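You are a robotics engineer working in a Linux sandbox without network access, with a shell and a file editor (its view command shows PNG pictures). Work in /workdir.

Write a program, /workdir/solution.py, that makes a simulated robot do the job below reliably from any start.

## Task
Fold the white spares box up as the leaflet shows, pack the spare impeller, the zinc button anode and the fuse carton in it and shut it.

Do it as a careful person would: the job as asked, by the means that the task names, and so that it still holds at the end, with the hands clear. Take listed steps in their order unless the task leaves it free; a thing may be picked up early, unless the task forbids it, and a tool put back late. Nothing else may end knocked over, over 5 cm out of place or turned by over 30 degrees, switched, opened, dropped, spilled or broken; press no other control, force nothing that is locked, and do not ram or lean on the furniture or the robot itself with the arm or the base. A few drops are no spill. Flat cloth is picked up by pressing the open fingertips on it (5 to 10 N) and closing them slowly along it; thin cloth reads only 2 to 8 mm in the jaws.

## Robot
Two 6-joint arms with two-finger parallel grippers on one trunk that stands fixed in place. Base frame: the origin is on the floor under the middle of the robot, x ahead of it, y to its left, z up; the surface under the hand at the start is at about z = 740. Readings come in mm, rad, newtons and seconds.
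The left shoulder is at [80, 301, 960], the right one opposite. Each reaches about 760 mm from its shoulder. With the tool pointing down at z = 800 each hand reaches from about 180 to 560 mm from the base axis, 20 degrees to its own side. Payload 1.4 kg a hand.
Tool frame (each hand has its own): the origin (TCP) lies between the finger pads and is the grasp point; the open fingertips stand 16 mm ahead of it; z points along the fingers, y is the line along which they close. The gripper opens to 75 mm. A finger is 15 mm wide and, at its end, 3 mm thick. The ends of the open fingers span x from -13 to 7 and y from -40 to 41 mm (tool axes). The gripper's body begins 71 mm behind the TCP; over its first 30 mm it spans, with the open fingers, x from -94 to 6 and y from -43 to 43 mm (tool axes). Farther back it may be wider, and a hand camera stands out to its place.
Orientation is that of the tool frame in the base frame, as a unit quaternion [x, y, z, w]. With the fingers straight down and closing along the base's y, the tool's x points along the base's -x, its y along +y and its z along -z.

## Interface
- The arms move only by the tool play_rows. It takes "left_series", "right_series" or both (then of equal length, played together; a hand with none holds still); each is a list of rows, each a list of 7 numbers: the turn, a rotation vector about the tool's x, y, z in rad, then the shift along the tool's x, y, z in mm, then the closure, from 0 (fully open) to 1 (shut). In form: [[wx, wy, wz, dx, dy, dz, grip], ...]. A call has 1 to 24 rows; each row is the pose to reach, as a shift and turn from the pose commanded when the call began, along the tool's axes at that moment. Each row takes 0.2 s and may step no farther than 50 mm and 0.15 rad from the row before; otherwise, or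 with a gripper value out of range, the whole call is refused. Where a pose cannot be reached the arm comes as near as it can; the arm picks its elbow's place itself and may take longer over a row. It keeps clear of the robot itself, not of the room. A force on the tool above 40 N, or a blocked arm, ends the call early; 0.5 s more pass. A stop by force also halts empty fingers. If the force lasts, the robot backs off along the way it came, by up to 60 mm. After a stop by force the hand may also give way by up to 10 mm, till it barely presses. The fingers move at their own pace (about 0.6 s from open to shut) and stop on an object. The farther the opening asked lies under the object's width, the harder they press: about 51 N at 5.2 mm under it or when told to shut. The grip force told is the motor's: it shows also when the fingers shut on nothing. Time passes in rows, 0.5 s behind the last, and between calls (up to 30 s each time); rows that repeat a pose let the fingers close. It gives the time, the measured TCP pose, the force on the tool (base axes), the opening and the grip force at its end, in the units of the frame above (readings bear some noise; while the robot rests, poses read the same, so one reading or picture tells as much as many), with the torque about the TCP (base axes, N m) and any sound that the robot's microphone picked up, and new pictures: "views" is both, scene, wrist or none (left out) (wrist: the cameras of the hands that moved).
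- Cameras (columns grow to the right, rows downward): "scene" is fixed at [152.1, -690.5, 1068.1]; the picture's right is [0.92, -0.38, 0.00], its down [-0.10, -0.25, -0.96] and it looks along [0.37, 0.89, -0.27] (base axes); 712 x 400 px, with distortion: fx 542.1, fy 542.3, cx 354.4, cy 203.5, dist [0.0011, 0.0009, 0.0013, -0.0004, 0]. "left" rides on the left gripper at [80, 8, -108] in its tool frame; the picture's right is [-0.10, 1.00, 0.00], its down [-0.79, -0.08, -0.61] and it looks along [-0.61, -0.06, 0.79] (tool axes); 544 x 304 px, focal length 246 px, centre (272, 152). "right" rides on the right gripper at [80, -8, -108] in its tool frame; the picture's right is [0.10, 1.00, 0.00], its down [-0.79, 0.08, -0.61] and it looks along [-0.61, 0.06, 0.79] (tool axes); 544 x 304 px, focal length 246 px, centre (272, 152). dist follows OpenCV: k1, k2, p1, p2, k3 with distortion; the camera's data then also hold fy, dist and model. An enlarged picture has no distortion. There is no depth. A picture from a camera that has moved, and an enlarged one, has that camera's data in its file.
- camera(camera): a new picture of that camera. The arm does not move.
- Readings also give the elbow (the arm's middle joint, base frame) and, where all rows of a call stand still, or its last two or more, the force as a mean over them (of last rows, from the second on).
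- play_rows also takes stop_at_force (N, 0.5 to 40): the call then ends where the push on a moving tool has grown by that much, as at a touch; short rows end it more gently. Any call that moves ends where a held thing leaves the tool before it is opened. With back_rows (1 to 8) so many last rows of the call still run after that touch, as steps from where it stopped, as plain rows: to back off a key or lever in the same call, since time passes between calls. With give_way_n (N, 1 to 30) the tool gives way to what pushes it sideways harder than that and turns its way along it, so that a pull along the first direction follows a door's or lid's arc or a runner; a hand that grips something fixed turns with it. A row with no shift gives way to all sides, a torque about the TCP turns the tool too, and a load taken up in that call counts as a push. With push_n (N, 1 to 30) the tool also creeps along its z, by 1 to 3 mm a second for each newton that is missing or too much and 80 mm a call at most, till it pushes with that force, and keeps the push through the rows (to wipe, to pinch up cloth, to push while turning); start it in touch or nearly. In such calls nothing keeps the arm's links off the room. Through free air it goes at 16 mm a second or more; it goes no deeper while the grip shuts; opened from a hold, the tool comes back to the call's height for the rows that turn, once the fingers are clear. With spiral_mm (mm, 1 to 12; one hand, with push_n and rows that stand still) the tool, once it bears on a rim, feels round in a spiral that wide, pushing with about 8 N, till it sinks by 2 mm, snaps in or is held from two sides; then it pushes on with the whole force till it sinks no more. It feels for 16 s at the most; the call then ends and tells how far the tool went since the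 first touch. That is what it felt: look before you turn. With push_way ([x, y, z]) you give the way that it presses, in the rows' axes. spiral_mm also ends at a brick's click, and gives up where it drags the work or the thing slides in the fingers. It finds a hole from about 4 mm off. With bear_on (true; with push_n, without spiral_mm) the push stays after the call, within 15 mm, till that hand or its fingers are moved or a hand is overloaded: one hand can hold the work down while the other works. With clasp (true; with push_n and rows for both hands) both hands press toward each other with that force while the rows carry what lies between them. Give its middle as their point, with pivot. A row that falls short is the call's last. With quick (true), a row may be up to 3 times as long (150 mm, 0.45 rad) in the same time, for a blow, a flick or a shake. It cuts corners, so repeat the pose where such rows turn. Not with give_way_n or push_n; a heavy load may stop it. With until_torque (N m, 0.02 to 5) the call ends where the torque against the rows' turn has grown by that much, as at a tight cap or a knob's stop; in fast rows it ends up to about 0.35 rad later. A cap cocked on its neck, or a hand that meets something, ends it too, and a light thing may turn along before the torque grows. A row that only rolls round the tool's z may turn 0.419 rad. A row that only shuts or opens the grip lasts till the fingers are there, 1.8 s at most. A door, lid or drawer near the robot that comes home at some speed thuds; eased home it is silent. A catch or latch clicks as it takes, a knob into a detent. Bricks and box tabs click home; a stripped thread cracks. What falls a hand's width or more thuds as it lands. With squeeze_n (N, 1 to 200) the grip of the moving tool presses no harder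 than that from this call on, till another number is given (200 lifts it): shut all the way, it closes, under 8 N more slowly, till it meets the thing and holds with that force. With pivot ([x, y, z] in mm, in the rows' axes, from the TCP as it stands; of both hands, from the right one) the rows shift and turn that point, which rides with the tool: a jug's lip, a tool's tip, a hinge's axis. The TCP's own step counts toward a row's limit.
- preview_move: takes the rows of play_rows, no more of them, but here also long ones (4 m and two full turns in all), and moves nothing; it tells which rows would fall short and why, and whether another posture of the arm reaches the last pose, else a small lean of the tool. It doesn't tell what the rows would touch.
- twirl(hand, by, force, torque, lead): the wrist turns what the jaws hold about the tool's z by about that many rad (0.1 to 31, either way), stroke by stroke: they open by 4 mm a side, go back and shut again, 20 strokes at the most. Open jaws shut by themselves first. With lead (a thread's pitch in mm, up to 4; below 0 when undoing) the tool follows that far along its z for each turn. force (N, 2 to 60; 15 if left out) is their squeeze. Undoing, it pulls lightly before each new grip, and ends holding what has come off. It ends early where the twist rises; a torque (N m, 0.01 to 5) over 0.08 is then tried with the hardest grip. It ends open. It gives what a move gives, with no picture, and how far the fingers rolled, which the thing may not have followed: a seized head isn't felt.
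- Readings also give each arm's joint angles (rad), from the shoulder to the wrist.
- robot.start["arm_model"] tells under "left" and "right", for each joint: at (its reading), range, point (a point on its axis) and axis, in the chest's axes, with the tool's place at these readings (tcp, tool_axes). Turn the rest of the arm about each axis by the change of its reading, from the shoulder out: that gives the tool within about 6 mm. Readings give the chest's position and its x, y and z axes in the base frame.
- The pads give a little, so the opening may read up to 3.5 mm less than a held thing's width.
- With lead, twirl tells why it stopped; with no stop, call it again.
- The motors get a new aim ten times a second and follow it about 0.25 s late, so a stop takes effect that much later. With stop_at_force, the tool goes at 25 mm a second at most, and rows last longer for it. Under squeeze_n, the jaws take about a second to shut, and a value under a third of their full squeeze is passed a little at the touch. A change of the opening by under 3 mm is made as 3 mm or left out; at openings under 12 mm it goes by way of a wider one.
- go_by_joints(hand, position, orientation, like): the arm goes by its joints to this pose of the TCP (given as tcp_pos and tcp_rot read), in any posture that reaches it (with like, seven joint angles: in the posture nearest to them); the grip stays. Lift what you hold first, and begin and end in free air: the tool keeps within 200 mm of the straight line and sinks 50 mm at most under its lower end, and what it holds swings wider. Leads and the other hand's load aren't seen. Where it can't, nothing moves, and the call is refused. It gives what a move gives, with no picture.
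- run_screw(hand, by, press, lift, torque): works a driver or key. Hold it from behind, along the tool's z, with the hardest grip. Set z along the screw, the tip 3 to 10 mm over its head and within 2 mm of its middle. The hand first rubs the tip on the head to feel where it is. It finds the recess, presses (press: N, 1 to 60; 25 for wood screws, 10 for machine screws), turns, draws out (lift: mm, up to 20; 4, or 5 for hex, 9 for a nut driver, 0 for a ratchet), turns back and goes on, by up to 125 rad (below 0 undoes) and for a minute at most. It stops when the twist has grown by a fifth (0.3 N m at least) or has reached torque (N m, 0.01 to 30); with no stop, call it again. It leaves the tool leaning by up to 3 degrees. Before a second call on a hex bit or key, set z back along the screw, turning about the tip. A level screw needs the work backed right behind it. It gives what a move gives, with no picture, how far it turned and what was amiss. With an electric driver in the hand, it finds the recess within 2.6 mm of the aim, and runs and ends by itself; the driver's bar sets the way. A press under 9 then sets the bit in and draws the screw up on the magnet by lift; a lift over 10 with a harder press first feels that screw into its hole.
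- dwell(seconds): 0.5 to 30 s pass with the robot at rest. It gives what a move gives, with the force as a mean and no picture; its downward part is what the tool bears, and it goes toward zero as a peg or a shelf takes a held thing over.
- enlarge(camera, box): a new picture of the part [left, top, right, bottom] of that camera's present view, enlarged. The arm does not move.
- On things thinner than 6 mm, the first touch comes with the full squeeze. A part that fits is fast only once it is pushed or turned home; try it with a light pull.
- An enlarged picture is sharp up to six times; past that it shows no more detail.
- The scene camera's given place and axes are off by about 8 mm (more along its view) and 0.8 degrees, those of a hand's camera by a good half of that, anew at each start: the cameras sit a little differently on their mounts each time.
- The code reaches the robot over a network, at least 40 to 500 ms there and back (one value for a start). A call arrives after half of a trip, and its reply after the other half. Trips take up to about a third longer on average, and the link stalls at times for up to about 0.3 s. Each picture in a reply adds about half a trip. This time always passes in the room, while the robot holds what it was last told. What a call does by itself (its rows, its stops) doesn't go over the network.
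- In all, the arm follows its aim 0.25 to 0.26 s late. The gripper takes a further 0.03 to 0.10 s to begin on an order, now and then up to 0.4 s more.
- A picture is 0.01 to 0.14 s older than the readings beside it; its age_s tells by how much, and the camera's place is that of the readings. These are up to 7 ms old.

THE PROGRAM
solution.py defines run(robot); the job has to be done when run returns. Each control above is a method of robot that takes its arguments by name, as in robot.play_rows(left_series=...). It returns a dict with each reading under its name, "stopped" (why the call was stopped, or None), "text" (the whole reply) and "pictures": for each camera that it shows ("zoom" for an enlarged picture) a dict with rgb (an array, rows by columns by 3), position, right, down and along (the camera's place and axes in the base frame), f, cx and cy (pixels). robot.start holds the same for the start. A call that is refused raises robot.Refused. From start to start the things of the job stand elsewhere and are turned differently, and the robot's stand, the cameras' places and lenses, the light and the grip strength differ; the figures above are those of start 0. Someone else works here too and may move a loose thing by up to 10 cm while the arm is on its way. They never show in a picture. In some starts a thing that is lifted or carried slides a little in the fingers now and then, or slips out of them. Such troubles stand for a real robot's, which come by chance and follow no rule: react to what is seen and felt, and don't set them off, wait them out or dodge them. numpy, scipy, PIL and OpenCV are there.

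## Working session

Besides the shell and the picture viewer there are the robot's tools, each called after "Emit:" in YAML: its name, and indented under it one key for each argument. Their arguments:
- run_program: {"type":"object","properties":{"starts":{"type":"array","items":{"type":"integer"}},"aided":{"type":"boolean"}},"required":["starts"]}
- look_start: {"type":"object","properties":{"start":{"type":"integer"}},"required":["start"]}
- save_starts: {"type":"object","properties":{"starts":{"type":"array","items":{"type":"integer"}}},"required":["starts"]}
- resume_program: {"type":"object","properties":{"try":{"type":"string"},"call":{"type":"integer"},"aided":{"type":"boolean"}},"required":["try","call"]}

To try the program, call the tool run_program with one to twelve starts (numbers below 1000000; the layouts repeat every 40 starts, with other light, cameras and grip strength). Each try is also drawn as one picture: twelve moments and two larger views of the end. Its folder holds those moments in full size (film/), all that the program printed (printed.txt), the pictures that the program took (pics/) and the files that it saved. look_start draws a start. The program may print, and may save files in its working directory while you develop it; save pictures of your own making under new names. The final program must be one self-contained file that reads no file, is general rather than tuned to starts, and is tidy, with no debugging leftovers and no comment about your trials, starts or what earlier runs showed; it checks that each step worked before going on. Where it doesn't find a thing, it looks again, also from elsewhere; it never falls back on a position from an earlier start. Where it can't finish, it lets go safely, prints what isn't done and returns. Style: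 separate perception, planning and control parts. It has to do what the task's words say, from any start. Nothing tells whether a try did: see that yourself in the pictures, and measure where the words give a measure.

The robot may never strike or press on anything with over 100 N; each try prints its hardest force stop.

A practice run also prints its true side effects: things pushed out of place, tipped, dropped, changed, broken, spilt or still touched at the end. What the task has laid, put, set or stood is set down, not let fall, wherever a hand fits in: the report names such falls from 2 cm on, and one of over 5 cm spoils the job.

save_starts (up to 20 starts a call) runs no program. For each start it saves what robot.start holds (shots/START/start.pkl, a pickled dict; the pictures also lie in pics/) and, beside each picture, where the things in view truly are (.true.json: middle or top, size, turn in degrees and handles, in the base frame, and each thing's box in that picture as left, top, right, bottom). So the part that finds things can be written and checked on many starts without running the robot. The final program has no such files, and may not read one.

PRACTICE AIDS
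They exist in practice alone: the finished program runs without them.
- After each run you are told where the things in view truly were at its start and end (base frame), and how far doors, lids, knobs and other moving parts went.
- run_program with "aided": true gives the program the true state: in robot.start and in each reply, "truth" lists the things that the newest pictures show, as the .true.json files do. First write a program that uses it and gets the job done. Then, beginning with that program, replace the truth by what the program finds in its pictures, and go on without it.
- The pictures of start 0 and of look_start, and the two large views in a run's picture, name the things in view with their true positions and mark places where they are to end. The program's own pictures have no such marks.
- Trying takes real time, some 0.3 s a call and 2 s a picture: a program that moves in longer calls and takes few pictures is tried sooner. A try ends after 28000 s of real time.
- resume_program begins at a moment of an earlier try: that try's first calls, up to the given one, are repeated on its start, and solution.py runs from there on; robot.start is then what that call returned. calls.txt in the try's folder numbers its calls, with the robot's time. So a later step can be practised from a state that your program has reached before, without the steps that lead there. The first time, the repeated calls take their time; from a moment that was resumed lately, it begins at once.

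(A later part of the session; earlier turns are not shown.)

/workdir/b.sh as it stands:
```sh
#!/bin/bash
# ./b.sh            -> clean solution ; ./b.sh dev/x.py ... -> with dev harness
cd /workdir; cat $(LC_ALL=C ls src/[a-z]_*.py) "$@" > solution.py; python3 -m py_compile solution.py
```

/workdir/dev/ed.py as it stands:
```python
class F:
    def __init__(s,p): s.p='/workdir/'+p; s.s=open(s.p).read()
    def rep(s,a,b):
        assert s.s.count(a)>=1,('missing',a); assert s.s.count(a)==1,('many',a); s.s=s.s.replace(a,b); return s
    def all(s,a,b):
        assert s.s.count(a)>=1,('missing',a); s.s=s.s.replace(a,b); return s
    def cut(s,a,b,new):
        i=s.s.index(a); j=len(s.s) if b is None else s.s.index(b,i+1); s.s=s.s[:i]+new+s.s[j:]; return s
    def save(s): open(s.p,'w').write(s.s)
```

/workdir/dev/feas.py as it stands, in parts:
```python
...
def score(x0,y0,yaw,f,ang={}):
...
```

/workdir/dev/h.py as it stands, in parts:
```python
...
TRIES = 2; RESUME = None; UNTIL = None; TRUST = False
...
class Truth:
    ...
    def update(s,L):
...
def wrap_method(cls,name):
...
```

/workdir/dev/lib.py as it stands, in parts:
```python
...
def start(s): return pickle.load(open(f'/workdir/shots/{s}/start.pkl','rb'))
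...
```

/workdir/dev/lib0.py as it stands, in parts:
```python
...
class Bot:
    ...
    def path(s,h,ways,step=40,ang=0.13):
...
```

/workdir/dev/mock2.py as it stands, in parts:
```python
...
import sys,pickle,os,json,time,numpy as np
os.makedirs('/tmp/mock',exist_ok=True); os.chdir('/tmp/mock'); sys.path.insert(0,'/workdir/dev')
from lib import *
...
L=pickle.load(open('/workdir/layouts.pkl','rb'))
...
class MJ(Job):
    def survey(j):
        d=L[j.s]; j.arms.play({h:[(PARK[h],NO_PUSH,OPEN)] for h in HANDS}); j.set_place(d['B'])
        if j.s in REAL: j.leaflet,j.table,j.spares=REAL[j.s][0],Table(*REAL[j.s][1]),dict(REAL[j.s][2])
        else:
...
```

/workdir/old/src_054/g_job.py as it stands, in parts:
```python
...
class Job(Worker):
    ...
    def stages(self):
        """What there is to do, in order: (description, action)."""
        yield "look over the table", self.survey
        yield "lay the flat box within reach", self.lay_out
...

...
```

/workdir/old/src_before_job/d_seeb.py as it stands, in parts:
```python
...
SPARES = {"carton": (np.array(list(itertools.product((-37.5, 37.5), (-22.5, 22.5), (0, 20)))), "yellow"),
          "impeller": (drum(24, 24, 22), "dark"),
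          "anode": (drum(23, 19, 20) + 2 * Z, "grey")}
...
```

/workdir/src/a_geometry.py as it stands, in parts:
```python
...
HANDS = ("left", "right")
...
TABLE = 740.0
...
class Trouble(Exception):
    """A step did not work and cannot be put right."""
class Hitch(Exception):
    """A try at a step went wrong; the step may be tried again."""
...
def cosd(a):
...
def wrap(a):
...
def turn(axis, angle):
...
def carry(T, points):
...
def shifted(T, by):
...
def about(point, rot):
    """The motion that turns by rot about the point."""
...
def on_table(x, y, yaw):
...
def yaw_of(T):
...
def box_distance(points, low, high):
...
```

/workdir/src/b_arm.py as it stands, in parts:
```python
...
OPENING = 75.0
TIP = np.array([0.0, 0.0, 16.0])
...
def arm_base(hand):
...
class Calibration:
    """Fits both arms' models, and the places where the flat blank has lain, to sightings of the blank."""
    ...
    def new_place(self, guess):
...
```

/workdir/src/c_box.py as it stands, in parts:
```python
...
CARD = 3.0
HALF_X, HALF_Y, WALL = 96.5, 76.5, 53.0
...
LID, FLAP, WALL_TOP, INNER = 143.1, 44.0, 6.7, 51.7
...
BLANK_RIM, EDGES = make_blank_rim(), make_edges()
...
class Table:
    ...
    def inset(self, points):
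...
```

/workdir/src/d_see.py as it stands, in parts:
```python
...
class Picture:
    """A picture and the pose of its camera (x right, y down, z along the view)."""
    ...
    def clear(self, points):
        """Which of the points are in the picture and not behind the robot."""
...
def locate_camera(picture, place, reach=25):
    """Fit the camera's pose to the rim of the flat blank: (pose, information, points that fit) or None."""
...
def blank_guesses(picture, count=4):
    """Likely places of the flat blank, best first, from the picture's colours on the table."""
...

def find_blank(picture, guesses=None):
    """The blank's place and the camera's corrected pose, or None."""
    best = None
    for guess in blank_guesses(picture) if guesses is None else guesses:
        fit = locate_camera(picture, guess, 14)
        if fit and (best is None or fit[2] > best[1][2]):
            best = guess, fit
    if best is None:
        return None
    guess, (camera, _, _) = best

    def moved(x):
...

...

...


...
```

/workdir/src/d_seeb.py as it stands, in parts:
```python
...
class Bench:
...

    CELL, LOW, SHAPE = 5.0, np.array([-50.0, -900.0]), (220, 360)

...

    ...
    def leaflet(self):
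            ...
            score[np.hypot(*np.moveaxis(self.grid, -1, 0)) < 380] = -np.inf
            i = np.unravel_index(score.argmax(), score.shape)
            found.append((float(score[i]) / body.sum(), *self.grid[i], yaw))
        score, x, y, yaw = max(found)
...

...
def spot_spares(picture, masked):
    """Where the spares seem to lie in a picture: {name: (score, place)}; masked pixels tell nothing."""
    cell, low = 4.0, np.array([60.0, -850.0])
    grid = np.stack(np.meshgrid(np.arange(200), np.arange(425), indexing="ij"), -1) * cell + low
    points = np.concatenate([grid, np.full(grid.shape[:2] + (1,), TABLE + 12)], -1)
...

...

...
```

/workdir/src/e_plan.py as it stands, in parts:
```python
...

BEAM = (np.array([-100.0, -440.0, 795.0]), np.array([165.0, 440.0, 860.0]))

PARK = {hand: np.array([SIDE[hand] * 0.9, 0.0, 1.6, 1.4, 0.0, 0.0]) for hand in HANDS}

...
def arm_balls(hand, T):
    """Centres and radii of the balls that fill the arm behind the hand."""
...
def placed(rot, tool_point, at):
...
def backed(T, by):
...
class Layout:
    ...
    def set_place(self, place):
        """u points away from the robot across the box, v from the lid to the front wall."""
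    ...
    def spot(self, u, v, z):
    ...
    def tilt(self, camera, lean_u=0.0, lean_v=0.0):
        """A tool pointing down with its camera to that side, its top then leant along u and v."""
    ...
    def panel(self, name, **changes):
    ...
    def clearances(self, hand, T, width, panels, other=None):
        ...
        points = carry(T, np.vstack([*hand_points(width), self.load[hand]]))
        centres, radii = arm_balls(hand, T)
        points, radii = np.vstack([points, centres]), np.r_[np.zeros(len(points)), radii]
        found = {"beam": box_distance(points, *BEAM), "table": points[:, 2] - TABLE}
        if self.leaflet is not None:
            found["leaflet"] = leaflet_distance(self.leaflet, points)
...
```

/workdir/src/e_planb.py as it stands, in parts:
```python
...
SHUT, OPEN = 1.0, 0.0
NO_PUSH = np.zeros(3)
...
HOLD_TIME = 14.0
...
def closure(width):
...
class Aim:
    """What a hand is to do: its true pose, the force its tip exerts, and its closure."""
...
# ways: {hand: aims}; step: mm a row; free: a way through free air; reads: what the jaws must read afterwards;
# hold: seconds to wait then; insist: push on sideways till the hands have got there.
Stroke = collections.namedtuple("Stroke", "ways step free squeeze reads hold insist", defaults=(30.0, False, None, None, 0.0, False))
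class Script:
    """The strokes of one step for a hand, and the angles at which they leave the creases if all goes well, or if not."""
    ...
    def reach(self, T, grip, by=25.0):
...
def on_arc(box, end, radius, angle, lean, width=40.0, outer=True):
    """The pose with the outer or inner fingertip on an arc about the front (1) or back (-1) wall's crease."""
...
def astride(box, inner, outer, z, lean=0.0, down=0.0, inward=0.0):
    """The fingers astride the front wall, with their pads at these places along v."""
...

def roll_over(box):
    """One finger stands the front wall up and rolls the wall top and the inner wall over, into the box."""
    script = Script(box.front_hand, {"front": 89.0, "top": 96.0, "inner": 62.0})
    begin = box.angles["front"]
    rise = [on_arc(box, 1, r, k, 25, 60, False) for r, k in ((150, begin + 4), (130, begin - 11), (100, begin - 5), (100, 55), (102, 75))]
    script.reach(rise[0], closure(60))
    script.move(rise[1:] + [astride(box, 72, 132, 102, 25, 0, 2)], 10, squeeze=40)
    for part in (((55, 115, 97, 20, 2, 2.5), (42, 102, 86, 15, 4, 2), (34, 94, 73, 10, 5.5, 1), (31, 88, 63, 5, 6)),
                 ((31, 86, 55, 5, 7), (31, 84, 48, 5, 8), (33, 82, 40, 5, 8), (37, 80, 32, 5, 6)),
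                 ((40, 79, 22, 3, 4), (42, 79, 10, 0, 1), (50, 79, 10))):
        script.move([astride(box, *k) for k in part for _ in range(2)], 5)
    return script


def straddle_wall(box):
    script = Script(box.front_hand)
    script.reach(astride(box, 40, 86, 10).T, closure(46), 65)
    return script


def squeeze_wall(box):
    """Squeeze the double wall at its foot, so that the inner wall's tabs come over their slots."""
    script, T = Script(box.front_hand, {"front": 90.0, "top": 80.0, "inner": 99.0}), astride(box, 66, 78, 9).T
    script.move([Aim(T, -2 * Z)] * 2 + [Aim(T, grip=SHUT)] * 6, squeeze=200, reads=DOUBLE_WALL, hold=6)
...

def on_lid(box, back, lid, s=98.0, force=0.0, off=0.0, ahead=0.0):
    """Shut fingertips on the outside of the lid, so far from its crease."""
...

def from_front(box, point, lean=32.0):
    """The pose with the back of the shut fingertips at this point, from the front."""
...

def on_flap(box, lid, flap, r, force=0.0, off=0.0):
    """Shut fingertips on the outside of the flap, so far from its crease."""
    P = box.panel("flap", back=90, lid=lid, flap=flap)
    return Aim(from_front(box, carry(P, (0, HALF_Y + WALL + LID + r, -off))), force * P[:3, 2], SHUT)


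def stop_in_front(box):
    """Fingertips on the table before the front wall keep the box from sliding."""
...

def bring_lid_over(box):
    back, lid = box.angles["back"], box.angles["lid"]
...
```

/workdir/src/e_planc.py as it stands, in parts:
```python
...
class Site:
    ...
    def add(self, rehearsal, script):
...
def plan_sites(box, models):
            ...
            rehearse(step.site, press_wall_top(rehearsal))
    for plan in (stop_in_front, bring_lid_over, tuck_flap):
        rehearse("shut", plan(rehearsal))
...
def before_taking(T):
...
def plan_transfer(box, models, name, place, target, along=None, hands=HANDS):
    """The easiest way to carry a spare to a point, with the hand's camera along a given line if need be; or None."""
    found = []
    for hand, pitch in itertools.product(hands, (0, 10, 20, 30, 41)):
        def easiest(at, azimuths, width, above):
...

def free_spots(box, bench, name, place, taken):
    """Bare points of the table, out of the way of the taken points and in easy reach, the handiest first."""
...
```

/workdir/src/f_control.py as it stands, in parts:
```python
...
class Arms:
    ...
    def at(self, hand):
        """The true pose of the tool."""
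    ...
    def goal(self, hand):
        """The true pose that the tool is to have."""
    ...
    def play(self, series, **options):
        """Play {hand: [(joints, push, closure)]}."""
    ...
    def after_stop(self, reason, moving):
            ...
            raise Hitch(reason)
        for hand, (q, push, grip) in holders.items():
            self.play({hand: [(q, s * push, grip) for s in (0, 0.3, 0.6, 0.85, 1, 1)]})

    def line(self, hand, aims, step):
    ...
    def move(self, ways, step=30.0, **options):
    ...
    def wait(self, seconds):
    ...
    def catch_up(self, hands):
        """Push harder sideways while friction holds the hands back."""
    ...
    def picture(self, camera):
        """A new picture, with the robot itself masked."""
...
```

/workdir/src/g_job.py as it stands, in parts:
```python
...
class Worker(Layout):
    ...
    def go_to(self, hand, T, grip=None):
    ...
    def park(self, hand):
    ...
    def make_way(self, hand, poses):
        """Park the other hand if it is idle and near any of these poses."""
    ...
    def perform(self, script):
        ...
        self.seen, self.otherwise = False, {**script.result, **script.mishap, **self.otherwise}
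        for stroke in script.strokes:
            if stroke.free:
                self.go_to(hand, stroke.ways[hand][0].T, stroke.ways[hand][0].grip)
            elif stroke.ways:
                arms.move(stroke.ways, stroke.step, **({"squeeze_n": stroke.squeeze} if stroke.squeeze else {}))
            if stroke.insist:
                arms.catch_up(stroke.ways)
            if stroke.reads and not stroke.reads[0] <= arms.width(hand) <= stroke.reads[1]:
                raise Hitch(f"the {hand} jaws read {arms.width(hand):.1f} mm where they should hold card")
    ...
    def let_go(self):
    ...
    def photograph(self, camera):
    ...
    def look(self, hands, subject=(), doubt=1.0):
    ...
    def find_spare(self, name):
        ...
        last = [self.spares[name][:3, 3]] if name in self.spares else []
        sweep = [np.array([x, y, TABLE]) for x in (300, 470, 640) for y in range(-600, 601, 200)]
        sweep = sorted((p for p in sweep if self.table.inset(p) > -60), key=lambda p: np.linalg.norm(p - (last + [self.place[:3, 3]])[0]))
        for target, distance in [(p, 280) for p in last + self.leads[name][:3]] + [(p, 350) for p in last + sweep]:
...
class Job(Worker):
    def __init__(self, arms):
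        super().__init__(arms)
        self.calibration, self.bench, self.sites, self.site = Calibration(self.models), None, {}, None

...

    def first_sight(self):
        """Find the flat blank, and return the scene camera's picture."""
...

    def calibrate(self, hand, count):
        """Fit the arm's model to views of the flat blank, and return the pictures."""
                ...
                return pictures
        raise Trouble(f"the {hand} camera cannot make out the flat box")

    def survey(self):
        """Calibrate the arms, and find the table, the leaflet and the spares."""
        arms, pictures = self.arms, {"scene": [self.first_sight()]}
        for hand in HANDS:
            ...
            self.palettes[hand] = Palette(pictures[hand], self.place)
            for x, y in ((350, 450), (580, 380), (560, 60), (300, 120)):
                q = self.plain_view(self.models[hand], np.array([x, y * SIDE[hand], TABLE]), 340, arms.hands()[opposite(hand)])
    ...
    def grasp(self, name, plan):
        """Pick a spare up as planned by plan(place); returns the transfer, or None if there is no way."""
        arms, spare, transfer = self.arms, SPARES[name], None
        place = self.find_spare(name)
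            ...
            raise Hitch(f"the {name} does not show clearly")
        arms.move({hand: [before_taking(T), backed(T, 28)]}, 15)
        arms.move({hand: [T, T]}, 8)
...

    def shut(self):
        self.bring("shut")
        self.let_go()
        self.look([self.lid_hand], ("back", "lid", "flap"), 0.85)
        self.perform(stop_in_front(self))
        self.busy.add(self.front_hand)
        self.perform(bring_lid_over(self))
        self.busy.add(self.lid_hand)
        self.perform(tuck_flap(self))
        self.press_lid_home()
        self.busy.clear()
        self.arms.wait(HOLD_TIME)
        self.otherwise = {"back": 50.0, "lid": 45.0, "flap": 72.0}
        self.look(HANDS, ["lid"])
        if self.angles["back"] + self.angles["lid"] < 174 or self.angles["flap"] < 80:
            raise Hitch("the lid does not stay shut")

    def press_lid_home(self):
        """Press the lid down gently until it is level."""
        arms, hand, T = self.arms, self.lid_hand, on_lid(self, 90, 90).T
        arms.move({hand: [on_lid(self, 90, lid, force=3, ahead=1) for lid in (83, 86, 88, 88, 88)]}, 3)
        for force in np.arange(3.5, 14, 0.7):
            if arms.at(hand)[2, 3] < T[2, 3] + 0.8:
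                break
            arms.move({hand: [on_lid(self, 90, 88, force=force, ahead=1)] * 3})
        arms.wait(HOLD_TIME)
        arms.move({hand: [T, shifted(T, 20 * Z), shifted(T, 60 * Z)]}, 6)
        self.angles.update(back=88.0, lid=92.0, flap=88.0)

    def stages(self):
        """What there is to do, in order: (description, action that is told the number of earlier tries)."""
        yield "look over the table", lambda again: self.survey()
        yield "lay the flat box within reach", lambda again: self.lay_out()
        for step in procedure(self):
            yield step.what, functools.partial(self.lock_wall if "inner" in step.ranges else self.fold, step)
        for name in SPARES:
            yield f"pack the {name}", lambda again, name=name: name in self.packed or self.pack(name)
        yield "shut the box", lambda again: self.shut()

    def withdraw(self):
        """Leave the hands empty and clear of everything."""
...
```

```bash
cd /workdir; cp -r src old/src_1215; cat > /tmp/e.py <<'E'
import sys; sys.path.insert(0,'/workdir/dev')
from ed import F
f=F('src/d_see.py')
f.rep('''    found = []
    for yaw in range(0, 360, 5):''','''    within_reach, found = (np.abs(grid - (450, 0)) < (300, 500)).all(-1), []
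    for yaw in range(0, 360, 5):''')
f.rep('''        i = np.unravel_index(score.argmax(), score.shape)
        found.append((float(score[i]), *grid[i], yaw))''','''        i = np.unravel_index(np.where(within_reach, score, -np.inf).argmax(), score.shape)
        found.append((float(score[i]), *grid[i], yaw))''')
f.rep('''def find_blank(picture, guesses=None):
    """The blank's place and the camera's corrected pose, or None."""
    best = None
    for guess in blank_guesses(picture) if guesses is None else guesses:
        fit = locate_camera(picture, guess, 14)
        if fit and (best is None or fit[2] > best[1][2]):
            best = guess, fit
    if best is None:
        return None
    guess, (camera, _, _) = best
''','''def find_blank(*pictures):
    """The blank's place and the camera's corrected pose, from the picture that shows it best; or None."""
    fits = [(picture, guess, fit) for picture in pictures for guess in blank_guesses(picture) if (fit := locate_camera(picture, guess, 14))]
    if not fits:
        return None
    picture, guess, (camera, _, _) = max(fits, key=lambda found: found[2][2])
''')
f.save()
f=F('src/d_seeb.py')
f.rep('5.0, np.array([-50.0, -900.0]), (220, 360)','5.0, np.array([-200.0, -900.0]), (250, 360)')
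f.rep('''    cell, low = 4.0, np.array([60.0, -850.0])
    grid = np.stack(np.meshgrid(np.arange(200), np.arange(425), indexing="ij"), -1) * cell + low''','''    cell, low = 4.0, np.array([-160.0, -850.0])
    grid = np.stack(np.meshgrid(np.arange(255), np.arange(425), indexing="ij"), -1) * cell + low''')
f.save()
f=F('src/e_plan.py')
f.rep('''        centres, radii = arm_balls(hand, T)
        points, radii = np.vstack([points, centres]), np.r_[np.zeros(len(points)), radii]
        found = {"beam": box_distance(points, *BEAM), "table": points[:, 2] - TABLE}''','''        centres, radii = arm_balls(hand, T)
        shoulder = np.r_[np.linalg.norm(points - arm_base(hand), axis=1) - SHOULDER, np.full(len(radii), np.inf)]
        points, radii = np.vstack([points, centres]), np.r_[np.zeros(len(points)), radii]
        found = {"beam": np.minimum(box_distance(points, *BEAM), shoulder), "table": points[:, 2] - TABLE}''')
f.rep('''np.array([165.0, 440.0, 860.0]))

''','''np.array([165.0, 440.0, 860.0]))
SHOULDER = 80.0  # the radius of a ball that holds an arm's first joints
''')
f.save()
f=F('src/e_planb.py')
f.cut('def roll_over(box):','def straddle_wall','''def roll_over(box):
    """Stand the front wall up, and with the inner finger roll the wall top and the inner wall over, into the box."""
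    def behind(angle, width=OPENING, lean=45, down=0.0):
        return Aim(on_arc(box, 1, 46, angle, lean, width), -down * Z - 2 * box.v, closure(width))

    script, begin = Script(box.front_hand, {"front": 89.0, "top": 96.0, "inner": 62.0}), box.angles["front"]
    parts = [((55, 115, 97, 20, 2, 2.5), (42, 102, 86, 15, 4, 2), (34, 94, 73, 10, 5.5, 1), (31, 88, 63, 5, 6), (31, 86, 55, 5, 7)),
             ((31, 84, 48, 5, 8), (33, 82, 40, 5, 8), (37, 80, 32, 5, 6)), ((40, 79, 22, 3, 4), (42, 79, 10, 0, 1), (50, 79, 10))]
    if box.angles["top"] + box.angles["inner"] < 45:
        rise = [on_arc(box, 1, r, k, 25, 60, False) for r, k in ((150, begin + 4), (130, begin - 11), (100, begin - 5), (100, 55), (102, 75))]
        script.reach(rise[0], closure(60))
        script.move(rise[1:] + [astride(box, 72, 132, 102, 25, 0, 2)], 10, squeeze=40)
    else:
        script.reach(behind(max(begin - 12, 6)).T, OPEN, 45)
        script.move([behind(k) for k in np.linspace(begin, 87, 5)], 8, squeeze=40)
        script.move([behind(87, *k) for k in ((62, 45, 1), (55, 35, 3), (52, 25, 5), (51, 15, 6)) for _ in range(2)], 5)
        del parts[0]
    for part in parts:
        script.move([astride(box, *k) for k in part for _ in range(2)], 5)
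    return script


''')
f.cut('def on_lid(box','def from_front','''def on_lid(box, back, lid, s, force=0.0, off=0.0, ahead=0.0):
    """The front one of the open fingertips on the outside of the lid, so far from its crease.

    At s = ASTRIDE the other one comes to lie against the back wall as the lid goes down.
    """
    P, rot = box.panel("lid", back=back, lid=lid), box.tilt(-box.u, 0, -min(48, 190 - back - lid))
    tip = (0, (OPENING / 2 + 1.5) * np.sign(rot[:, 1] @ box.v), 16)
    return Aim(placed(rot, tip, carry(P, (0, HALF_Y + WALL + s, -off))), force * P[:3, 2] + ahead * box.v, OPEN)


''')
f.cut('def on_flap(box','def stop_in_front','''def on_flap(box, lid, flap, r, force=0.0, off=0.0):
    """Shut fingertips on the outside of the flap, so far from its crease."""
    P = box.panel("flap", back=90, lid=lid, flap=flap)
    return Aim(from_front(box, carry(P, (0, HALF_Y + WALL + LID + r, -off))), force * P[:3, 2], SHUT)


''')
f.cut('def bring_lid_over',None,'''def over_hinge(box, lid, force, ahead=0.0):
    """The open fingers astride the lid's crease: one presses the lid, the other holds the back wall."""
    s = (OPENING + 1.5) * cosd(100 - lid) / cosd(90 - lid) - 1.5
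    return on_lid(box, 90, lid, s, force, ahead=ahead)


def bring_lid_over(box):
    back, lid = box.angles["back"], box.angles["lid"]
    script, upright = Script(box.lid_hand, {"back": 90.0, "lid": 62.0}), min(max(lid + 4, 20), 60)
    script.reach(on_lid(box, back, lid, 126, off=14).T, OPEN)
    script.move([on_lid(box, back + s * (90 - back), lid + s * (upright - lid), 125 - 15 * s, 1.5 * s) for s in np.linspace(0.1, 1, 5)], 10)
    script.move([on_lid(box, 90, upright + s * max(42 - upright, 0), 110 - 42 * s, 1.5 + 1.5 * s) for s in np.linspace(0.2, 1, 5)], 6)
    script.move([over_hinge(box, k, 3 + (k - 42) / 20) for k in np.linspace(max(upright, 46), 62, 4)], 5)
    return script


def leave_stop(box):
    script, T = Script(box.front_hand), from_front(box, box.spot(0, 81, 4), 40)
    script.move([T, shifted(T, 25 * box.v + 15 * Z), shifted(on_flap(box, 62, 66, 32, off=10).T, 15 * box.v)], 10)
    return script


def tuck_flap(box, more=0.0):
    """One hand bends the flap in, while the other lowers the lid till the flap is behind the inner wall."""
    script = Script(box.front_hand, {"back": 90.0, "lid": 79.0, "flap": 100.0})
    script.move([on_flap(box, 62, 80, 32, off=6)], 6, [over_hinge(box, 62, 4)])
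    for lid, flap, r, force in ((62, 88, 32, 1.5), (62, 102, 32, 2.5), (63, 116, 32, 3.5), (68, 116, 32, 3.5), (73, 114, 31, 3.5), (79, 109, 26, 3.5)):
        force += more * (flap > 105)
        script.move([on_flap(box, lid, flap, r, force)] * 2, 4, [over_hinge(box, lid, 4 + 0.5 * force, force + 1)], insist=lid in (63, 68))
    return script


def press_lid(box, force):
    """Shut fingertips on the front of the level lid."""
    return Aim(placed(box.tilt(-box.u, 0, 25), TIP, box.spot(0, 48, WALL + CARD)), -force * Z, SHUT)


def onto_lid(box):
    """The hand that has tucked the flap in comes up onto the lid."""
    script, T = Script(box.front_hand, {"back": 89.0, "lid": 86.0, "flap": 90.0}), on_flap(box, 79, 100, 22).T
    out = shifted(backed(T, 15), 8 * box.v)
    script.move([T, out, shifted(out, 25 * Z), shifted(press_lid(box, 0).T, 30 * Z), shifted(press_lid(box, 0).T, 10 * Z)], 6,
                [over_hinge(box, k, 5, 1) for k in (80, 83, 85)])
    return script
''')
f.rep('''

    At s = ASTRIDE the other one comes to lie against the back wall as the lid goes down.
    """''','"""')
f.rep("insist: push on sideways till the hands have got there.","insist: push on sideways till the hands have got there, and keep that up.")
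f.save()
f=F('src/e_planc.py')
f.rep('(stop_in_front, bring_lid_over, tuck_flap)','(stop_in_front, bring_lid_over, leave_stop, tuck_flap, onto_lid)')
f.rep('''def free_spots(''','''def followed(transfer, place):
    """The transfer for a spare that lies a little off the place that it was planned for, or None if that is too far."""
    shift, twist = place[:3, 3] - transfer.origin[:3, 3], wrap(2 * (yaw_of(place) - yaw_of(transfer.origin))) / 2
    if np.linalg.norm(shift) > 15 or abs(twist) > 10:
        return None
    motion = shifted(about(transfer.origin[:3, 3], turn(Z, twist)), shift)
    return transfer._replace(take=motion @ transfer.take, origin=motion @ transfer.origin)


def free_spots(''')
f.save()
f=F('src/f_control.py')
f.rep('''        for hand, (q, push, grip) in holders.items():
            self.play({hand: [(q, s * push, grip) for s in (0, 0.3, 0.6, 0.85, 1, 1)]})
''','''        for hand, hold in holders.items():
            self.press_again(hand, *hold)

    def press_again(self, hand, q, push, grip):
        try:
            self.play({hand: [(q, s * push, grip) for s in (0, 0.3, 0.6, 0.85, 1, 1)]})
        except Hitch:
            if np.linalg.norm(push) < 14:
                raise
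            self.press_again(hand, q, 0.85 * push, grip)
''')
f.save()
f=F('src/g_job.py')
f.rep('''        for stroke in script.strokes:
            if stroke.free:
                self.go_to(hand, stroke.ways[hand][0].T, stroke.ways[hand][0].grip)
            elif stroke.ways:
                arms.move(stroke.ways, stroke.step, **({"squeeze_n": stroke.squeeze} if stroke.squeeze else {}))
            if stroke.insist:
                arms.catch_up(stroke.ways)
''','''        extra = dict.fromkeys(HANDS, NO_PUSH)
        for stroke in script.strokes:
            if stroke.free:
                self.go_to(hand, stroke.ways[hand][0].T, stroke.ways[hand][0].grip)
            elif stroke.ways:
                ways = {h: [Aim(aim.T, aim.push + extra[h] * aim.push.any(), aim.grip) for aim in way] for h, way in stroke.ways.items()}
                arms.move(ways, stroke.step, **({"squeeze_n": stroke.squeeze} if stroke.squeeze else {}))
            if stroke.insist:
                arms.catch_up(stroke.ways)
                extra = {h: arms.push[h] - way[-1].push for h, way in stroke.ways.items()}
''')
f.rep('''        sweep = [np.array([x, y, TABLE]) for x in (300, 470, 640) for y in range(-600, 601, 200)]
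        sweep = sorted((p for p in sweep if self.table.inset(p) > -60), key=lambda p: np.linalg.norm(p - (last + [self.place[:3, 3]])[0]))''',
'''        sweep = [np.array([x, y, TABLE]) for x in range(-40, 641, 170) for y in range(-800, 801, 200) if np.hypot(x - 60, abs(y) - 300) < 680]
        sweep = sorted((p for p in sweep if self.table.inset(p) > -60), key=lambda p: np.linalg.norm(p - (last + [self.place[:3, 3]])[0]))''')
f.cut('    def first_sight(self):','    def calibrate','''    def first_sight(self, again):
        """Find the flat blank, and return the scene camera's picture."""
        arms, self.calibration = self.arms, Calibration(self.models)
        self.leaflet = on_table(520, 0, 0)
        for hand in HANDS:
            self.park(hand)
        scene = arms.picture("scene")
        found = None if again % 2 else find_blank(scene, Picture(arms.robot.start["pictures"]["scene"], "scene"))
        for y in (150, -150, 0, 300, -300):
            if not found and (hand := self.view(np.array([400.0, y, TABLE]), 380)):
                found = find_blank(arms.picture(hand))
        if not found:
            raise Hitch("the flat box is not to be found")
        self.set_place(found[0])
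        self.leaflet = on_table(max(480, carry(self.place, BLANK_RIM[0])[:, 0].max() - 30), self.place[1, 3], 0)
        self.calibration.new_place(self.place)
        return scene

''')
f.rep('raise Trouble(f"the {hand} camera cannot make out the flat box")','raise Hitch(f"the {hand} camera cannot make out the flat box")')
f.rep('def survey(self):','def survey(self, again):').rep('[self.first_sight()]','[self.first_sight(again)]')
f.rep('yield "look over the table", lambda again: self.survey()','yield "look over the table", self.survey')
f.rep('for x, y in ((350, 450), (580, 380), (560, 60), (300, 120)):','for x, y in ((150, 580), (350, 450), (580, 380), (560, 60), (300, 120)):')
f.rep('self.calibration, self.bench, self.sites, self.site = Calibration(self.models), None, {}, None','self.calibration, self.bench, self.sites, self.site = None, None, {}, None')
f.cut('        arms, spare, transfer = self.arms, SPARES[name], None','        arms.move({hand: [before_taking(T), backed(T, 28)]}, 15)','''        arms, spare = self.arms, SPARES[name]
        self.find_spare(name)
        for _ in range(5):
            place = self.spares.pop(name)
            transfer, self.spares[name] = plan(place), place
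            if transfer is None:
                return None
            hand = transfer.hand
            self.make_way(hand, [transfer.take, transfer.put, shifted(transfer.put, 150 * Z)])
            self.go_to(hand, before_taking(transfer.take), OPEN)
            if name not in self.see_spares(self.photograph(hand)):
                self.find_spare(name)
            elif transfer := followed(transfer, self.spares[name]):
                break
        else:
            raise Hitch(f"the {name} does not show clearly")
        T, place = transfer.take, transfer.origin
''')
f.cut('    def shut(self):','    def stages','''    def shut(self):
        arms, sprung = self.arms, {"back": 50.0, "lid": 45.0, "flap": 72.0}
        self.bring("shut")
        self.let_go()
        self.look([self.lid_hand], ("back", "lid", "flap"), 0.85)
        if self.angles["back"] + self.angles["lid"] < 168:
            self.perform(stop_in_front(self))
            self.busy.add(self.front_hand)
            try:
                self.perform(bring_lid_over(self))
                self.busy.add(self.lid_hand)
                self.perform(leave_stop(self))
                self.tuck()
            except Hitch:
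                self.angles.update(sprung)
                raise
        else:
            self.go_to(self.front_hand, shifted(press_lid(self, 0).T, 40 * Z), SHUT)
        self.press_lid_home()
        arms.wait(HOLD_TIME)
        self.otherwise = sprung
        self.look(HANDS, ["lid"])
        if self.angles["back"] + self.angles["lid"] < 175 or self.angles["back"] < 80:
            raise Hitch("the lid does not stay shut")

    def tuck(self):
        """Get the flap behind the inner wall; if it lands on the wall instead, the lid keeps its hand from coming down."""
        arms, hand = self.arms, self.lid_hand
        for more in (0, 1.5, 3):
            self.perform(tuck_flap(self, more))
            if arms.at(hand)[2, 3] < arms.goal(hand)[2, 3] + 3.5:
                return self.perform(onto_lid(self))
        raise Hitch("the flap does not go into the box")

    def press_lid_home(self):
        """Press the lid down gently until it is level, and lift the hands off it."""
        arms, hand, T = self.arms, self.front_hand, press_lid(self, 0).T
        arms.move({hand: [shifted(T, 8 * Z), press_lid(self, 1.5), press_lid(self, 1.5)]}, 3)
        for force in np.arange(2, 12, 0.7):
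            if arms.at(hand)[2, 3] < T[2, 3] + 0.5:
                break
            arms.move({hand: [press_lid(self, force)] * 3})
        if self.lid_hand in self.busy:
            A = arms.goal(self.lid_hand)
            arms.move({self.lid_hand: [shifted(A, 3 * (Z - self.v)), shifted(A, 60 * Z - 10 * self.v)]}, 6)
        arms.wait(HOLD_TIME)
        arms.move({hand: [T, shifted(T, 20 * Z), shifted(T, 60 * Z)]}, 6)
        self.busy.clear()
        self.angles.update(back=88.0, lid=92.0, flap=88.0)

''')
f.save()
E
python3 /tmp/e.py && sed -i 's/def survey(j):/def survey(j,again):/' dev/mock2.py && grep -n "def wrap" -A3 src/a_geometry.py; (timeout 550 python3 dev/mock2.py 14 15 8 & timeout 550 python3 dev/mock2.py 3 21 0; wait)
```

```text
49:def wrap(a):
50-    return (a + 180.0) % 360.0 - 180.0
51-
52-
14 no leafletTraceback (most recent call last):
  File "/workdir/dev/mock2.py", line 80, in <module>
    for k,(what,act) in enumerate(j.stages()): CUR[0]=str(k); j.persist(act)
                                                              ~~~~~~~~~^^^^^
  File "src", line 2427, in persist
  File "src", line 2633, in <lambda>
  File "src", line 2380, in lay_out
AttributeError: 'NoneType' object has no attribute 'new_place'
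Traceback (most recent call last):
  File "/workdir/dev/mock2.py", line 80, in <module>
    for k,(what,act) in enumerate(j.stages()): CUR[0]=str(k); j.persist(act)
                                                              ~~~~~~~~~^^^^^
  File "src", line 2427, in persist
  File "src", line 2633, in <lambda>
  File "src", line 2380, in lay_out
AttributeError: 'NoneType' object has no attribute 'new_place'
```

```bash
cd /workdir; cat > /tmp/e.py <<'E'
import sys; sys.path.insert(0,'/workdir/dev')
from ed import F
F('src/g_job.py').rep('extra[h] * aim.push.any()','extra[h] * stroke.insist').save()
F('src/e_planb.py').rep('insist=lid in (63, 68))','insist=lid > 62)').save()
F('dev/mock2.py').rep("d=L[j.s]; j.arms","j.calibration=Calibration(j.models); d=L[j.s]; j.arms").save()
E
python3 /tmp/e.py; (timeout 550 python3 dev/mock2.py 15 8 9 16 & timeout 550 python3 dev/mock2.py 3 21 0 1; wait) 2>&1 | cut -c1-400
```

```text
3 ok 17s c224 t400,-20=24 {'3:arm': -15, '4:arm': -30, '5:arm': -36, '6:arm': -11, '7:arm': -25, '8:arm': -11, '9:arm': -20, '11:arm': -36, '12:arm': -17}
15 ok 17s c229 t356,-6=-2 w444,-42=-2 a[447,291]>[520,400] {'3:arm': -21, '4:arm': -30, '5:arm': -36, '6:arm': -15, '7:arm': -25, '8:arm': -11, '9:arm': -20, '10:arm': -13, '11:arm': -36, '12:arm': -17}
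8 ok 19s c247 t400,-20=24 a[499,273]>[540,300] {'3:arm': -15, '4:arm': -30, '5:arm': -36, '6:arm': -11, '7:arm': -25, '8:arm': -11, '9:arm': -20, '11:arm': -36, '12:arm': -17}
21 ok 22s c247 t418,-20=18 a[415,491]>[420,580] {'3:arm': -18, '4:arm': -30, '5:arm': -36, '6:arm': -11, '7:arm': -25, '8:arm': -11, '9:arm': -20, '11:arm': -36, '12:arm': -17}
9 ok 15s c234 t386,-0=24 c[,440,-245]>[,440,-380] {'3:arm': -18, '4:arm': -30, '5:arm': -36, '6:arm': -11, '7:arm': -25, '8:arm': -11, '9:arm': -20, '11:arm': -36, '12:arm': -17}
0 ok 15s c225 t386,40=-2 {'3:arm': -24, '3:joint': -4, '4:arm': -36, '5:arm': -30, '6:arm': -14, '7:arm': -20, '8:arm': -11, '9:arm': -25, '10:arm': -9, '11:arm': -36, '12:arm': -17}
1 ok 18s c235 t400,40=24 c[,308,-288]>[,520,-340] {'3:arm': -18, '4:arm': -36, '5:arm': -30, '6:arm': -11, '7:arm': -20, '8:arm': -11, '9:arm': -25, '11:arm': -36, '12:arm': -17}
16 ok 23s c257 t386,-0=24 a[309,388]>[180,580] c[,310,-167]>[460,580] {'3:arm': -18, '4:arm': -30, '5:arm': -36, '6:arm': -11, '7:arm': -25, '8:arm': -11, '9:arm': -20, '11:arm': -36, '12:arm': -17}
```

```bash
cd /workdir; cat > dev/r.py <<'E'
RESUME=[('066_start54',18),('066_start55',18),('066_start43',18)]; TRIES=1; UNTIL=19
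@wrap_method(Worker,'perform')
def _pf(old,j,s):
    if s.name=='bring_lid_over': PEEK[:]=[['scene'],['back','lid','flap','wing+','wing-'],[j.lid_hand,j.front_hand]]
    old(j,s)
E
./b.sh dev/h.py dev/r.py
```

```text
(no output)
```

Emit:
resume_program:
  try: "066_start54"
  call: 498
  aided: true

```text
start 54: the program ran to its end; ended at 1625 s after 73 calls; force stops 0; side effects: none; picture: runs/070_start54/film.png
truly, at the start (base frame, mm): white spares box middle [296.0, 214.0, 741.0], turned 172.0 degrees; spare impeller middle [250.0, 466.0, 751.0], turned -64.0 degrees; white spares box inside top [296.0, 213.0, 743.0], turned 172.0 degrees; zinc button anode middle [430.0, 540.0, 750.0], turned 163.0 degrees; fuse carton middle [349.0, -258.0, 750.0], turned -70.0 degrees; white spares box lid middle [267.0, 15.0, 741.0], turned to 0.0 degrees (shut 90.0, open 0.0); white spares box right front ear middle [190.0, 334.0, 741.0], turned to -0.0 degrees (shut 90.0, open 0.0); white spares box lid flap middle [253.0, -77.0, 741.0], turned to 0.0 degrees (shut 90.0, open 0.0); white spares box wall top middle [316.0, 346.0, 741.0], turned to -0.0 degrees (shut 90.0, open 0.0); white spares box inner wall middle [320.0, 375.0, 741.0], turned to -0.0 degrees (shut 90.0, open 0.0); white spares box front wall middle [311.0, 317.0, 741.0], turned to -0.0 degrees (shut 90.0, open 0.0); white spares box left lid wing middle [378.0, -4.0, 741.0], turned to 0.0 degrees (shut 90.0, open 0.0); white spares box back wall middle [281.0, 112.0, 741.0], turned to -0.0 degrees (shut 90.0, open 0.0); white spares box right lid wing middle [156.0, 28.0, 741.0], turned to 0.0 degrees (shut 90.0, open 0.0); white spares box right side middle [175.0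, 232.0, 741.0], turned to 0.0 degrees (shut 90.0, open 0.0); white spares box left back ear middle [403.0, 95.0, 741.0], turned to 0.0 degrees (shut 90.0, open 0.0)
truly, at the end (base frame, mm): white spares box wall top middle [394.0, 247.0, 795.0], turned to 88.9 degrees (shut 90.0, open 0.0); white spares box front wall middle [393.0, 250.0, 768.0], turned to 89.5 degrees (shut 90.0, open 0.0); white spares box inner wall middle [394.0, 243.0, 769.0], turned to 90.4 degrees (shut 90.0, open 0.0); white spares box lid flap middle [394.0, 239.0, 766.0], turned to 85.5 degrees (shut 90.0, open 0.0); white spares box lid middle [401.0, 167.0, 791.0], turned to 94.3 degrees (shut 90.0, open 0.0); white spares box right lid wing middle [309.0, 161.0, 771.0], turned to 89.0 degrees (shut 90.0, open 0.0); white spares box right side middle [304.0, 165.0, 768.0], turned to 89.7 degrees (shut 90.0, open 0.0); white spares box left side middle [497.0, 183.0, 768.0], turned to 89.7 degrees (shut 90.0, open 0.0); white spares box back wall middle [407.0, 97.0, 768.0], turned to 88.3 degrees (shut 90.0, open 0.0); box leaflet middle [625.0, 275.0, 873.0], turned -81.0 degrees
truly, parts that move: white spares box lid turns from 90 (shut) to 0 (open) degrees: 0 at the start, 0 to 94.3 on the way, 94.3 at the end; white spares box right front ear turns from 90 (shut) to 0 (open) degrees: -0 at the start, -0 to -0 on the way, -0 at the end; white spares box lid flap turns from 90 (shut) to 0 (open) degrees: 0 at the start, 0 to 85.5 on the way, 85.5 at the end; white spares box wall top turns from 90 (shut) to 0 (open) degrees: -0 at the start, -0 to 88.9 on the way, 88.9 at the end; white spares box inner wall turns from 90 (shut) to 0 (open) degrees: -0 at the start, -0 to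 90.4 on the way, 90.4 at the end; white spares box front wall turns from 90 (shut) to 0 (open) degrees: -0 at the start, -0 to 89.5 on the way, 89.5 at the end; white spares box left lid wing turns from 90 (shut) to 0 (open) degrees: 0 at the start, 0 to 89.5 on the way, 88.8 at the end; white spares box back wall turns from 90 (shut) to 0 (open) degrees: -0 at the start, -0 to 90.5 on the way, 88.3 at the end
ALL DONE 571
```

```bash
cd /workdir; cut -c1-230 runs/070_start54/log.txt | tr -s ' '
```

```text
resumed /workdir/runs/066_start54/stage18.pkl.gz
 sites tray (354,72,178.4)=-6 | lid (330,40,180.0)=24 | wing+ (418,188,-172.4)=20 | wing- (386,180,180.0)=24 | flap (386,180,-168.0)=24 | shut (372,180,-168.0)=24
STAGE 19 shut the box call 498 clock 1475 12:14:52
 look 502 r2 (404,179,-173.9) mis 0.98 d0.6 b=27 lid=3 flap=74 [4s] err(-0.0,-0.4,0.0) b:27/28 lid:3/1 flap:74/73
 script stop_in_front 502-507 w0.0
 peek 514 (404,178,-173.8) lid=1.0 flap=73.0 w+=89.6 w-=89.5 r:d[ 4 -1 3] r[ 0 -1 -1] f[ 0 2 -2] w74.8 g0 l:d[ 0 0 -2] r[-1 0 0] f[ 0 -1 -6] w0.0 g14
 peek 517 (403,180,-174.6) b=90.5 lid=17.6 w+=89.6 w-=89.5 r:d[2 1 5] r[ 0 -1 0] f[ 0 3 -1] w74.8 g0 l:d[ 0 0 -2] r[-1 0 0] f[ 0 -1 -6] w0.0 g14
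 peek 519 (403,180,-174.7) b=90.5 lid=37.1 w+=89.6 w-=89.5 r:d[ 2 6 11] r[-1 0 -1] f[ 0 2 -3] w74.8 g0 l:d[ 0 0 -2] r[-1 0 0] f[ 0 -1 -6] w0.0 g14
 peek 521 (403,180,-174.6) b=90.5 lid=58.3 w+=89.6 w-=89.5 r:d[2 3 3] r[ 0 -1 -1] f[-1 1 -4] w74.8 g1 l:d[ 0 0 -2] r[-1 0 0] f[ 0 -1 -6] w0.0 g14
 script bring_lid_over 507-521 w74.8
 peek 523 (403,180,-174.7) b=90.5 lid=58.5 w+=89.6 w-=89.5 r:d[2 3 3] r[ 0 -1 -1] f[-1 2 -4] w74.8 g0 l:d[ 0 -1 2] r[0 0 0] f[0 0 0] w0.0 g14
 script leave_stop 521-523 w0.0
 peek 525 (403,180,-174.7) b=90.5 lid=58.7 w+=89.6 w-=89.5 r:d[2 3 3] r[ 0 -1 -1] f[-1 1 -4] w74.8 g0 l:d[-1 1 3] r[ 0 0 -1] f[ 0 -2 -2] w0.0 g15
 peek 527 (403,180,-174.6) b=90.5 lid=60.9 w+=89.6 w-=89.5 r:d[2 4 1] r[ 0 -1 -1] f[-1 4 -4] w74.8 g0 l:d[-1 -1 1] r[0 0 0] f[ 0 -2 -2] w0.0 g14
 peek 529 (403,180,-174.6) b=90.5 lid=61.2 w+=89.6 w-=89.5 r:d[2 6 1] r[ 0 -1 -1] f[-1 5 -4] w75.0 g1 l:d[-1 -2 1] r[1 0 0] f[ 0 -3 -2] w0.0 g14
 peek 531 (403,180,-174.7) b=90.5 lid=62.3 w+=89.6 w-=89.5 r:d[1 5 0] r[ 0 -1 -1] f[-1 6 -4] w74.8 g0 l:d[-1 -4 2] r[ 1 0 -1] f[ 0 -4 -2] w0.0 g14
 peek 533 (403,180,-174.6) b=90.5 lid=62.7 w+=89.6 w-=89.5 r:d[2 6 1] r[ 0 -1 -1] f[-1 5 -4] w75.0 g1 l:d[-1 -3 1] r[ 1 0 -1] f[ 1 -3 -1] w0.0 g15
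 peek 535 (403,180,-174.6) b=90.5 lid=63.0 w+=89.6 w-=89.5 r:d[1 6 0] r[ 0 -1 -1] f[-1 4 -4] w75.0 g1 l:d[-1 -3 1] r[ 0 0 -1] f[ 1 -2 -1] w0.0 g14
 peek 537 (403,180,-174.6) b=90.3 lid=63.4 w+=89.6 w-=89.4 r:d[ 2 5 -1] r[ 0 -1 -1] f[-2 3 -5] w74.8 g1 l:d[-1 -2 0] r[ 0 0 -1] f[ 1 -2 -1] w0.0 g15
 peek 539 (403,180,-174.7) b=89.4 lid=65.2 w+=89.6 w-=89.4 r:d[ 0 5 -1] r[ 0 0 -1] f[-2 2 -4] w74.8 g1 l:d[ 1 -1 0] r[0 0 0] f[ 1 -2 -1] w0.0 g14
 peek 541 (403,180,-174.7) b=85.8 lid=74.7 w+=89.6 w-=89.4 r:d[-3 0 -3] r[1 0 0] f[-2 2 -5] w74.8 g0 l:d[5 3 3] r[ 0 -1 0] f[ 1 -2 -1] w0.0 g15
 peek 543 (403,180,-174.7) b=85.8 lid=75.4 w+=89.5 w-=89.3 r:d[-3 0 -3] r[1 1 0] f[-1 3 -5] w74.8 g0 l:d[3 2 2] r[ 0 -1 0] f[ 0 -2 -1] w0.0 g14
 peek 545 (403,180,-174.7) b=85.9 lid=75.7 w+=89.4 w-=89.3 r:d[-2 0 -4] r[1 1 0] f[-1 3 -5] w74.8 g0 l:d[2 2 1] r[ 0 -1 0] f[-1 -3 -1] w0.0 g14
 peek 547 (403,180,-174.7) b=86.1 lid=77.1 w+=89.3 w-=89.1 r:d[-2 1 -6] r[1 1 0] f[ 0 3 -5] w74.8 g0 l:d[-1 2 0] r[0 0 0] f[-1 -3 0] w0.0 g14
 peek 549 (403,180,-174.7) b=86.1 lid=77.2 w+=89.2 w-=89.1 r:d[-1 0 -6] r[1 1 0] f[ 0 3 -5] w74.8 g0 l:d[-1 1 0] r[0 0 0] f[-1 -3 0] w0.0 g14
 peek 551 (403,179,-174.6) b=86.5 lid=80.3 w+=89.0 w-=88.9 r:d[-2 -2 -5] r[ 1 0 -1] f[ 0 2 -5] w74.8 g0 l:d[-1 -1 2] r[0 0 0] f[ 0 -3 0] w0.0 g14
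 peek 553 (403,179,-174.6) b=86.5 lid=80.7 w+=89.0 w-=88.9 r:d[-1 -2 -5] r[1 0 0] f[ 1 3 -5] w74.8 g0 l:d[-1 0 1] r[0 0 0] f[ 0 -3 0] w0.0 g14
 peek 555 (403,179,-174.6) b=87.0 lid=85.4 w+=89.0 w-=88.9 r:d[-1 -3 -5] r[1 0 0] f[ 1 2 -6] w74.8 g0 l:d[-2 -2 1] r[0 0 0] f[ 0 -2 1] w0.0 g14
 peek 557 (403,179,-174.5) b=87.2 lid=87.4 w+=89.0 w-=88.9 r:d[-1 -2 -7] r[1 0 0] f[ 1 3 -5] w74.8 g0 l:d[-2 0 0] r[0 0 0] f[ 1 -2 1] w0.0 g14
 script tuck_flap 523-557 w0.0
 peek 559 (403,179,-174.6) b=88.3 lid=94.3 w+=89.0 w-=88.8 r:d[ 0 -1 -7] r[1 0 1] f[-1 -1 0] w74.8 g0 l:d[ 1 -1 1] r[0 0 0] f[ 0 -1 -2] w0.0 g14
 script onto_lid 557-559 w0.0
 peek 561 (403,179,-174.6) b=88.3 lid=94.3 w+=89.0 w-=88.8 r:d[ 0 -1 -7] r[1 0 1] f[-1 -1 -1] w74.8 g0 l:d[-1 1 -3] r[-1 0 0] f[ 0 -1 -2] w0.0 g15
 peek 563 (403,179,-174.6) b=88.3 lid=94.3 w+=89.0 w-=88.8 r:d[1 0 8] r[ 0 -1 0] f[-2 -3 6] w74.8 g0 l:d[-1 1 -3] r[-1 0 0] f[ 0 -1 -2] w0.0 g14
 peek 566 (403,179,-174.6) b=88.3 lid=94.3 w+=89.0 w-=88.8 r:d[0 0 7] r[ 0 -1 0] f[-1 -4 6] w74.8 g0 l:d[0 0 1] r[0 0 0] f[0 0 0] w0.0 g14
 look 571 l1 (404,179,-174.6) mis 0.93 d0.8 lid=99 [2s] err(-1.2,0.8,-0.1) lid:99/94 bE+:84/90
 saved 19 571
 PRINT ALL DONE 571
ALL DONE f=90 top=90 in=90 b=84 lid=99 flap=89 s+=90 fE+=90 bE+=84 w+=90 s-=90 fE-=90 bE-=85 w-=90 TRUE f=90 top=89 in=90 b=88 lid=94 flap=86 s+=90 fE+=90 bE+=90 w+=89 s-=90 fE-=90 bE-=90 w-=89
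```

Emit:
resume_program:
  try: "066_start55"
  call: 479
  aided: true

```text
start 55: the program ran to its end; ended at 1610 s after 134 calls; force stops 0; side effects: spares box lid is still touched; spares box flap is still touched; picture: runs/071_start55/film.png
truly, at the start (base frame, mm): white spares box middle [313.0, 9.0, 741.0], turned -2.0 degrees; spare impeller middle [251.0, 411.0, 751.0], turned 81.0 degrees; white spares box inside top [313.0, 11.0, 743.0], turned -2.0 degrees; zinc button anode middle [447.0, 291.0, 750.0], turned 150.0 degrees; fuse carton middle [347.0, -368.0, 750.0], turned 78.0 degrees; white spares box lid flap middle [324.0, 304.0, 741.0], turned to 0.0 degrees (shut 90.0, open 0.0); white spares box lid middle [321.0, 210.0, 741.0], turned to 0.0 degrees (shut 90.0, open 0.0); white spares box front wall middle [309.0, -94.0, 741.0], turned to -0.0 degrees (shut 90.0, open 0.0); white spares box wall top middle [308.0, -124.0, 741.0], turned to -0.0 degrees (shut 90.0, open 0.0); white spares box right lid wing middle [433.0, 209.0, 741.0], turned to 0.0 degrees (shut 90.0, open 0.0); white spares box left front ear middle [186.0, -88.0, 741.0], turned to -0.0 degrees (shut 90.0, open 0.0); white spares box inner wall middle [307.0, -153.0, 741.0], turned to -0.0 degrees (shut 90.0, open 0.0); white spares box left side middle [190.0, 14.0, 741.0], turned to 0.0 degrees (shut 90.0, open 0.0); white spares box left lid wing middle [209.0, 218.0, 741.0], turned to 0.0 degrees (shut 90.0, open 0.0); white spares box back wall middle [317.0, 112.0, 741.0], turned to -0.0 degrees (shut 90.0, open 0.0); white spares box right front ear middle [432.0, -98.0, 741.0], turned to -0.0 degrees (shut 90.0, open 0.0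)
truly, at the end (base frame, mm): white spares box middle [433.0, -183.0, 741.0], turned 2.0 degrees; spare impeller middle [392.0, -203.0, 754.0], turned 37.0 degrees; white spares box inside top [433.0, -181.0, 743.0], turned 2.0 degrees; zinc button anode middle [470.0, -207.0, 753.0], turned 34.0 degrees; fuse carton middle [428.0, -154.0, 753.0], turned -178.0 degrees; white spares box lid flap middle [435.0, -220.0, 845.0], turned to 130.1 degrees (shut 90.0, open 0.0); white spares box wall top middle [436.0, -256.0, 795.0], turned to 88.0 degrees (shut 90.0, open 0.0); white spares box back wall middle [430.0, -103.0, 768.0], turned to 84.0 degrees (shut 90.0, open 0.0); white spares box inner wall middle [436.0, -252.0, 769.0], turned to 91.2 degrees (shut 90.0, open 0.0); white spares box front wall middle [437.0, -259.0, 768.0], turned to 89.5 degrees (shut 90.0, open 0.0); white spares box lid middle [433.0, -162.0, 831.0], turned to 65.6 degrees (shut 90.0, open 0.0); white spares box right back ear middle [498.0, -106.0, 768.0], turned to 89.2 degrees (shut 90.0, open 0.0); white spares box left back ear middle [363.0, -112.0, 768.0], turned to 89.2 degrees (shut 90.0, open 0.0); white spares box left lid wing middle [341.0, -179.0, 815.0], turned to 89.4 degrees (shut 90.0, open 0.0); white spares box right lid wing middle [525.0, -171.0, 815.0], turned to 89.0 degrees (shut 90.0, open 0.0); white spares box left side middle [337.0, -187.0, 768.0], turned to 89.1 degrees (shut 90.0, open 0.0)
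truly, parts that move: white spares box lid flap turns from 90 (shut) to 0 (open) degrees: 0 at the start, 0 to 146.3 on the way, 130.1 at the end; white spares box lid turns from 90 (shut) to 0 (open) degrees: 0 at the start, 0 to 70.3 on the way, 65.6 at the end; white spares box front wall turns from 90 (shut) to 0 (open) degrees: -0 at the start, -0 to 89.8 on the way, 89.5 at the end; white spares box wall top turns from 90 (shut) to 0 (open) degrees: -0 at the start, -0 to 89.1 on the way, 88 at the end; white spares box right lid wing turns from 90 (shut) to 0 (open) degrees: 0 at the start, 0 to 89.2 on the way, 89 at the end; white spares box left front ear turns from 90 (shut) to 0 (open) degrees: -0 at the start, -0 to 89.6 on the way, 89.6 at the end; white spares box inner wall turns from 90 (shut) to 0 (open) degrees: -0 at the start, -0 to 91.6 on the way, 91.2 at the end; white spares box left side turns from 90 (shut) to 0 (open) degrees: 0 at the start, 0 to 89.2 on the way, 89.1 at the end
A try failed, as the flap does not go into the box
FAILED shut the box 613 Trouble('all tries have failed')
```

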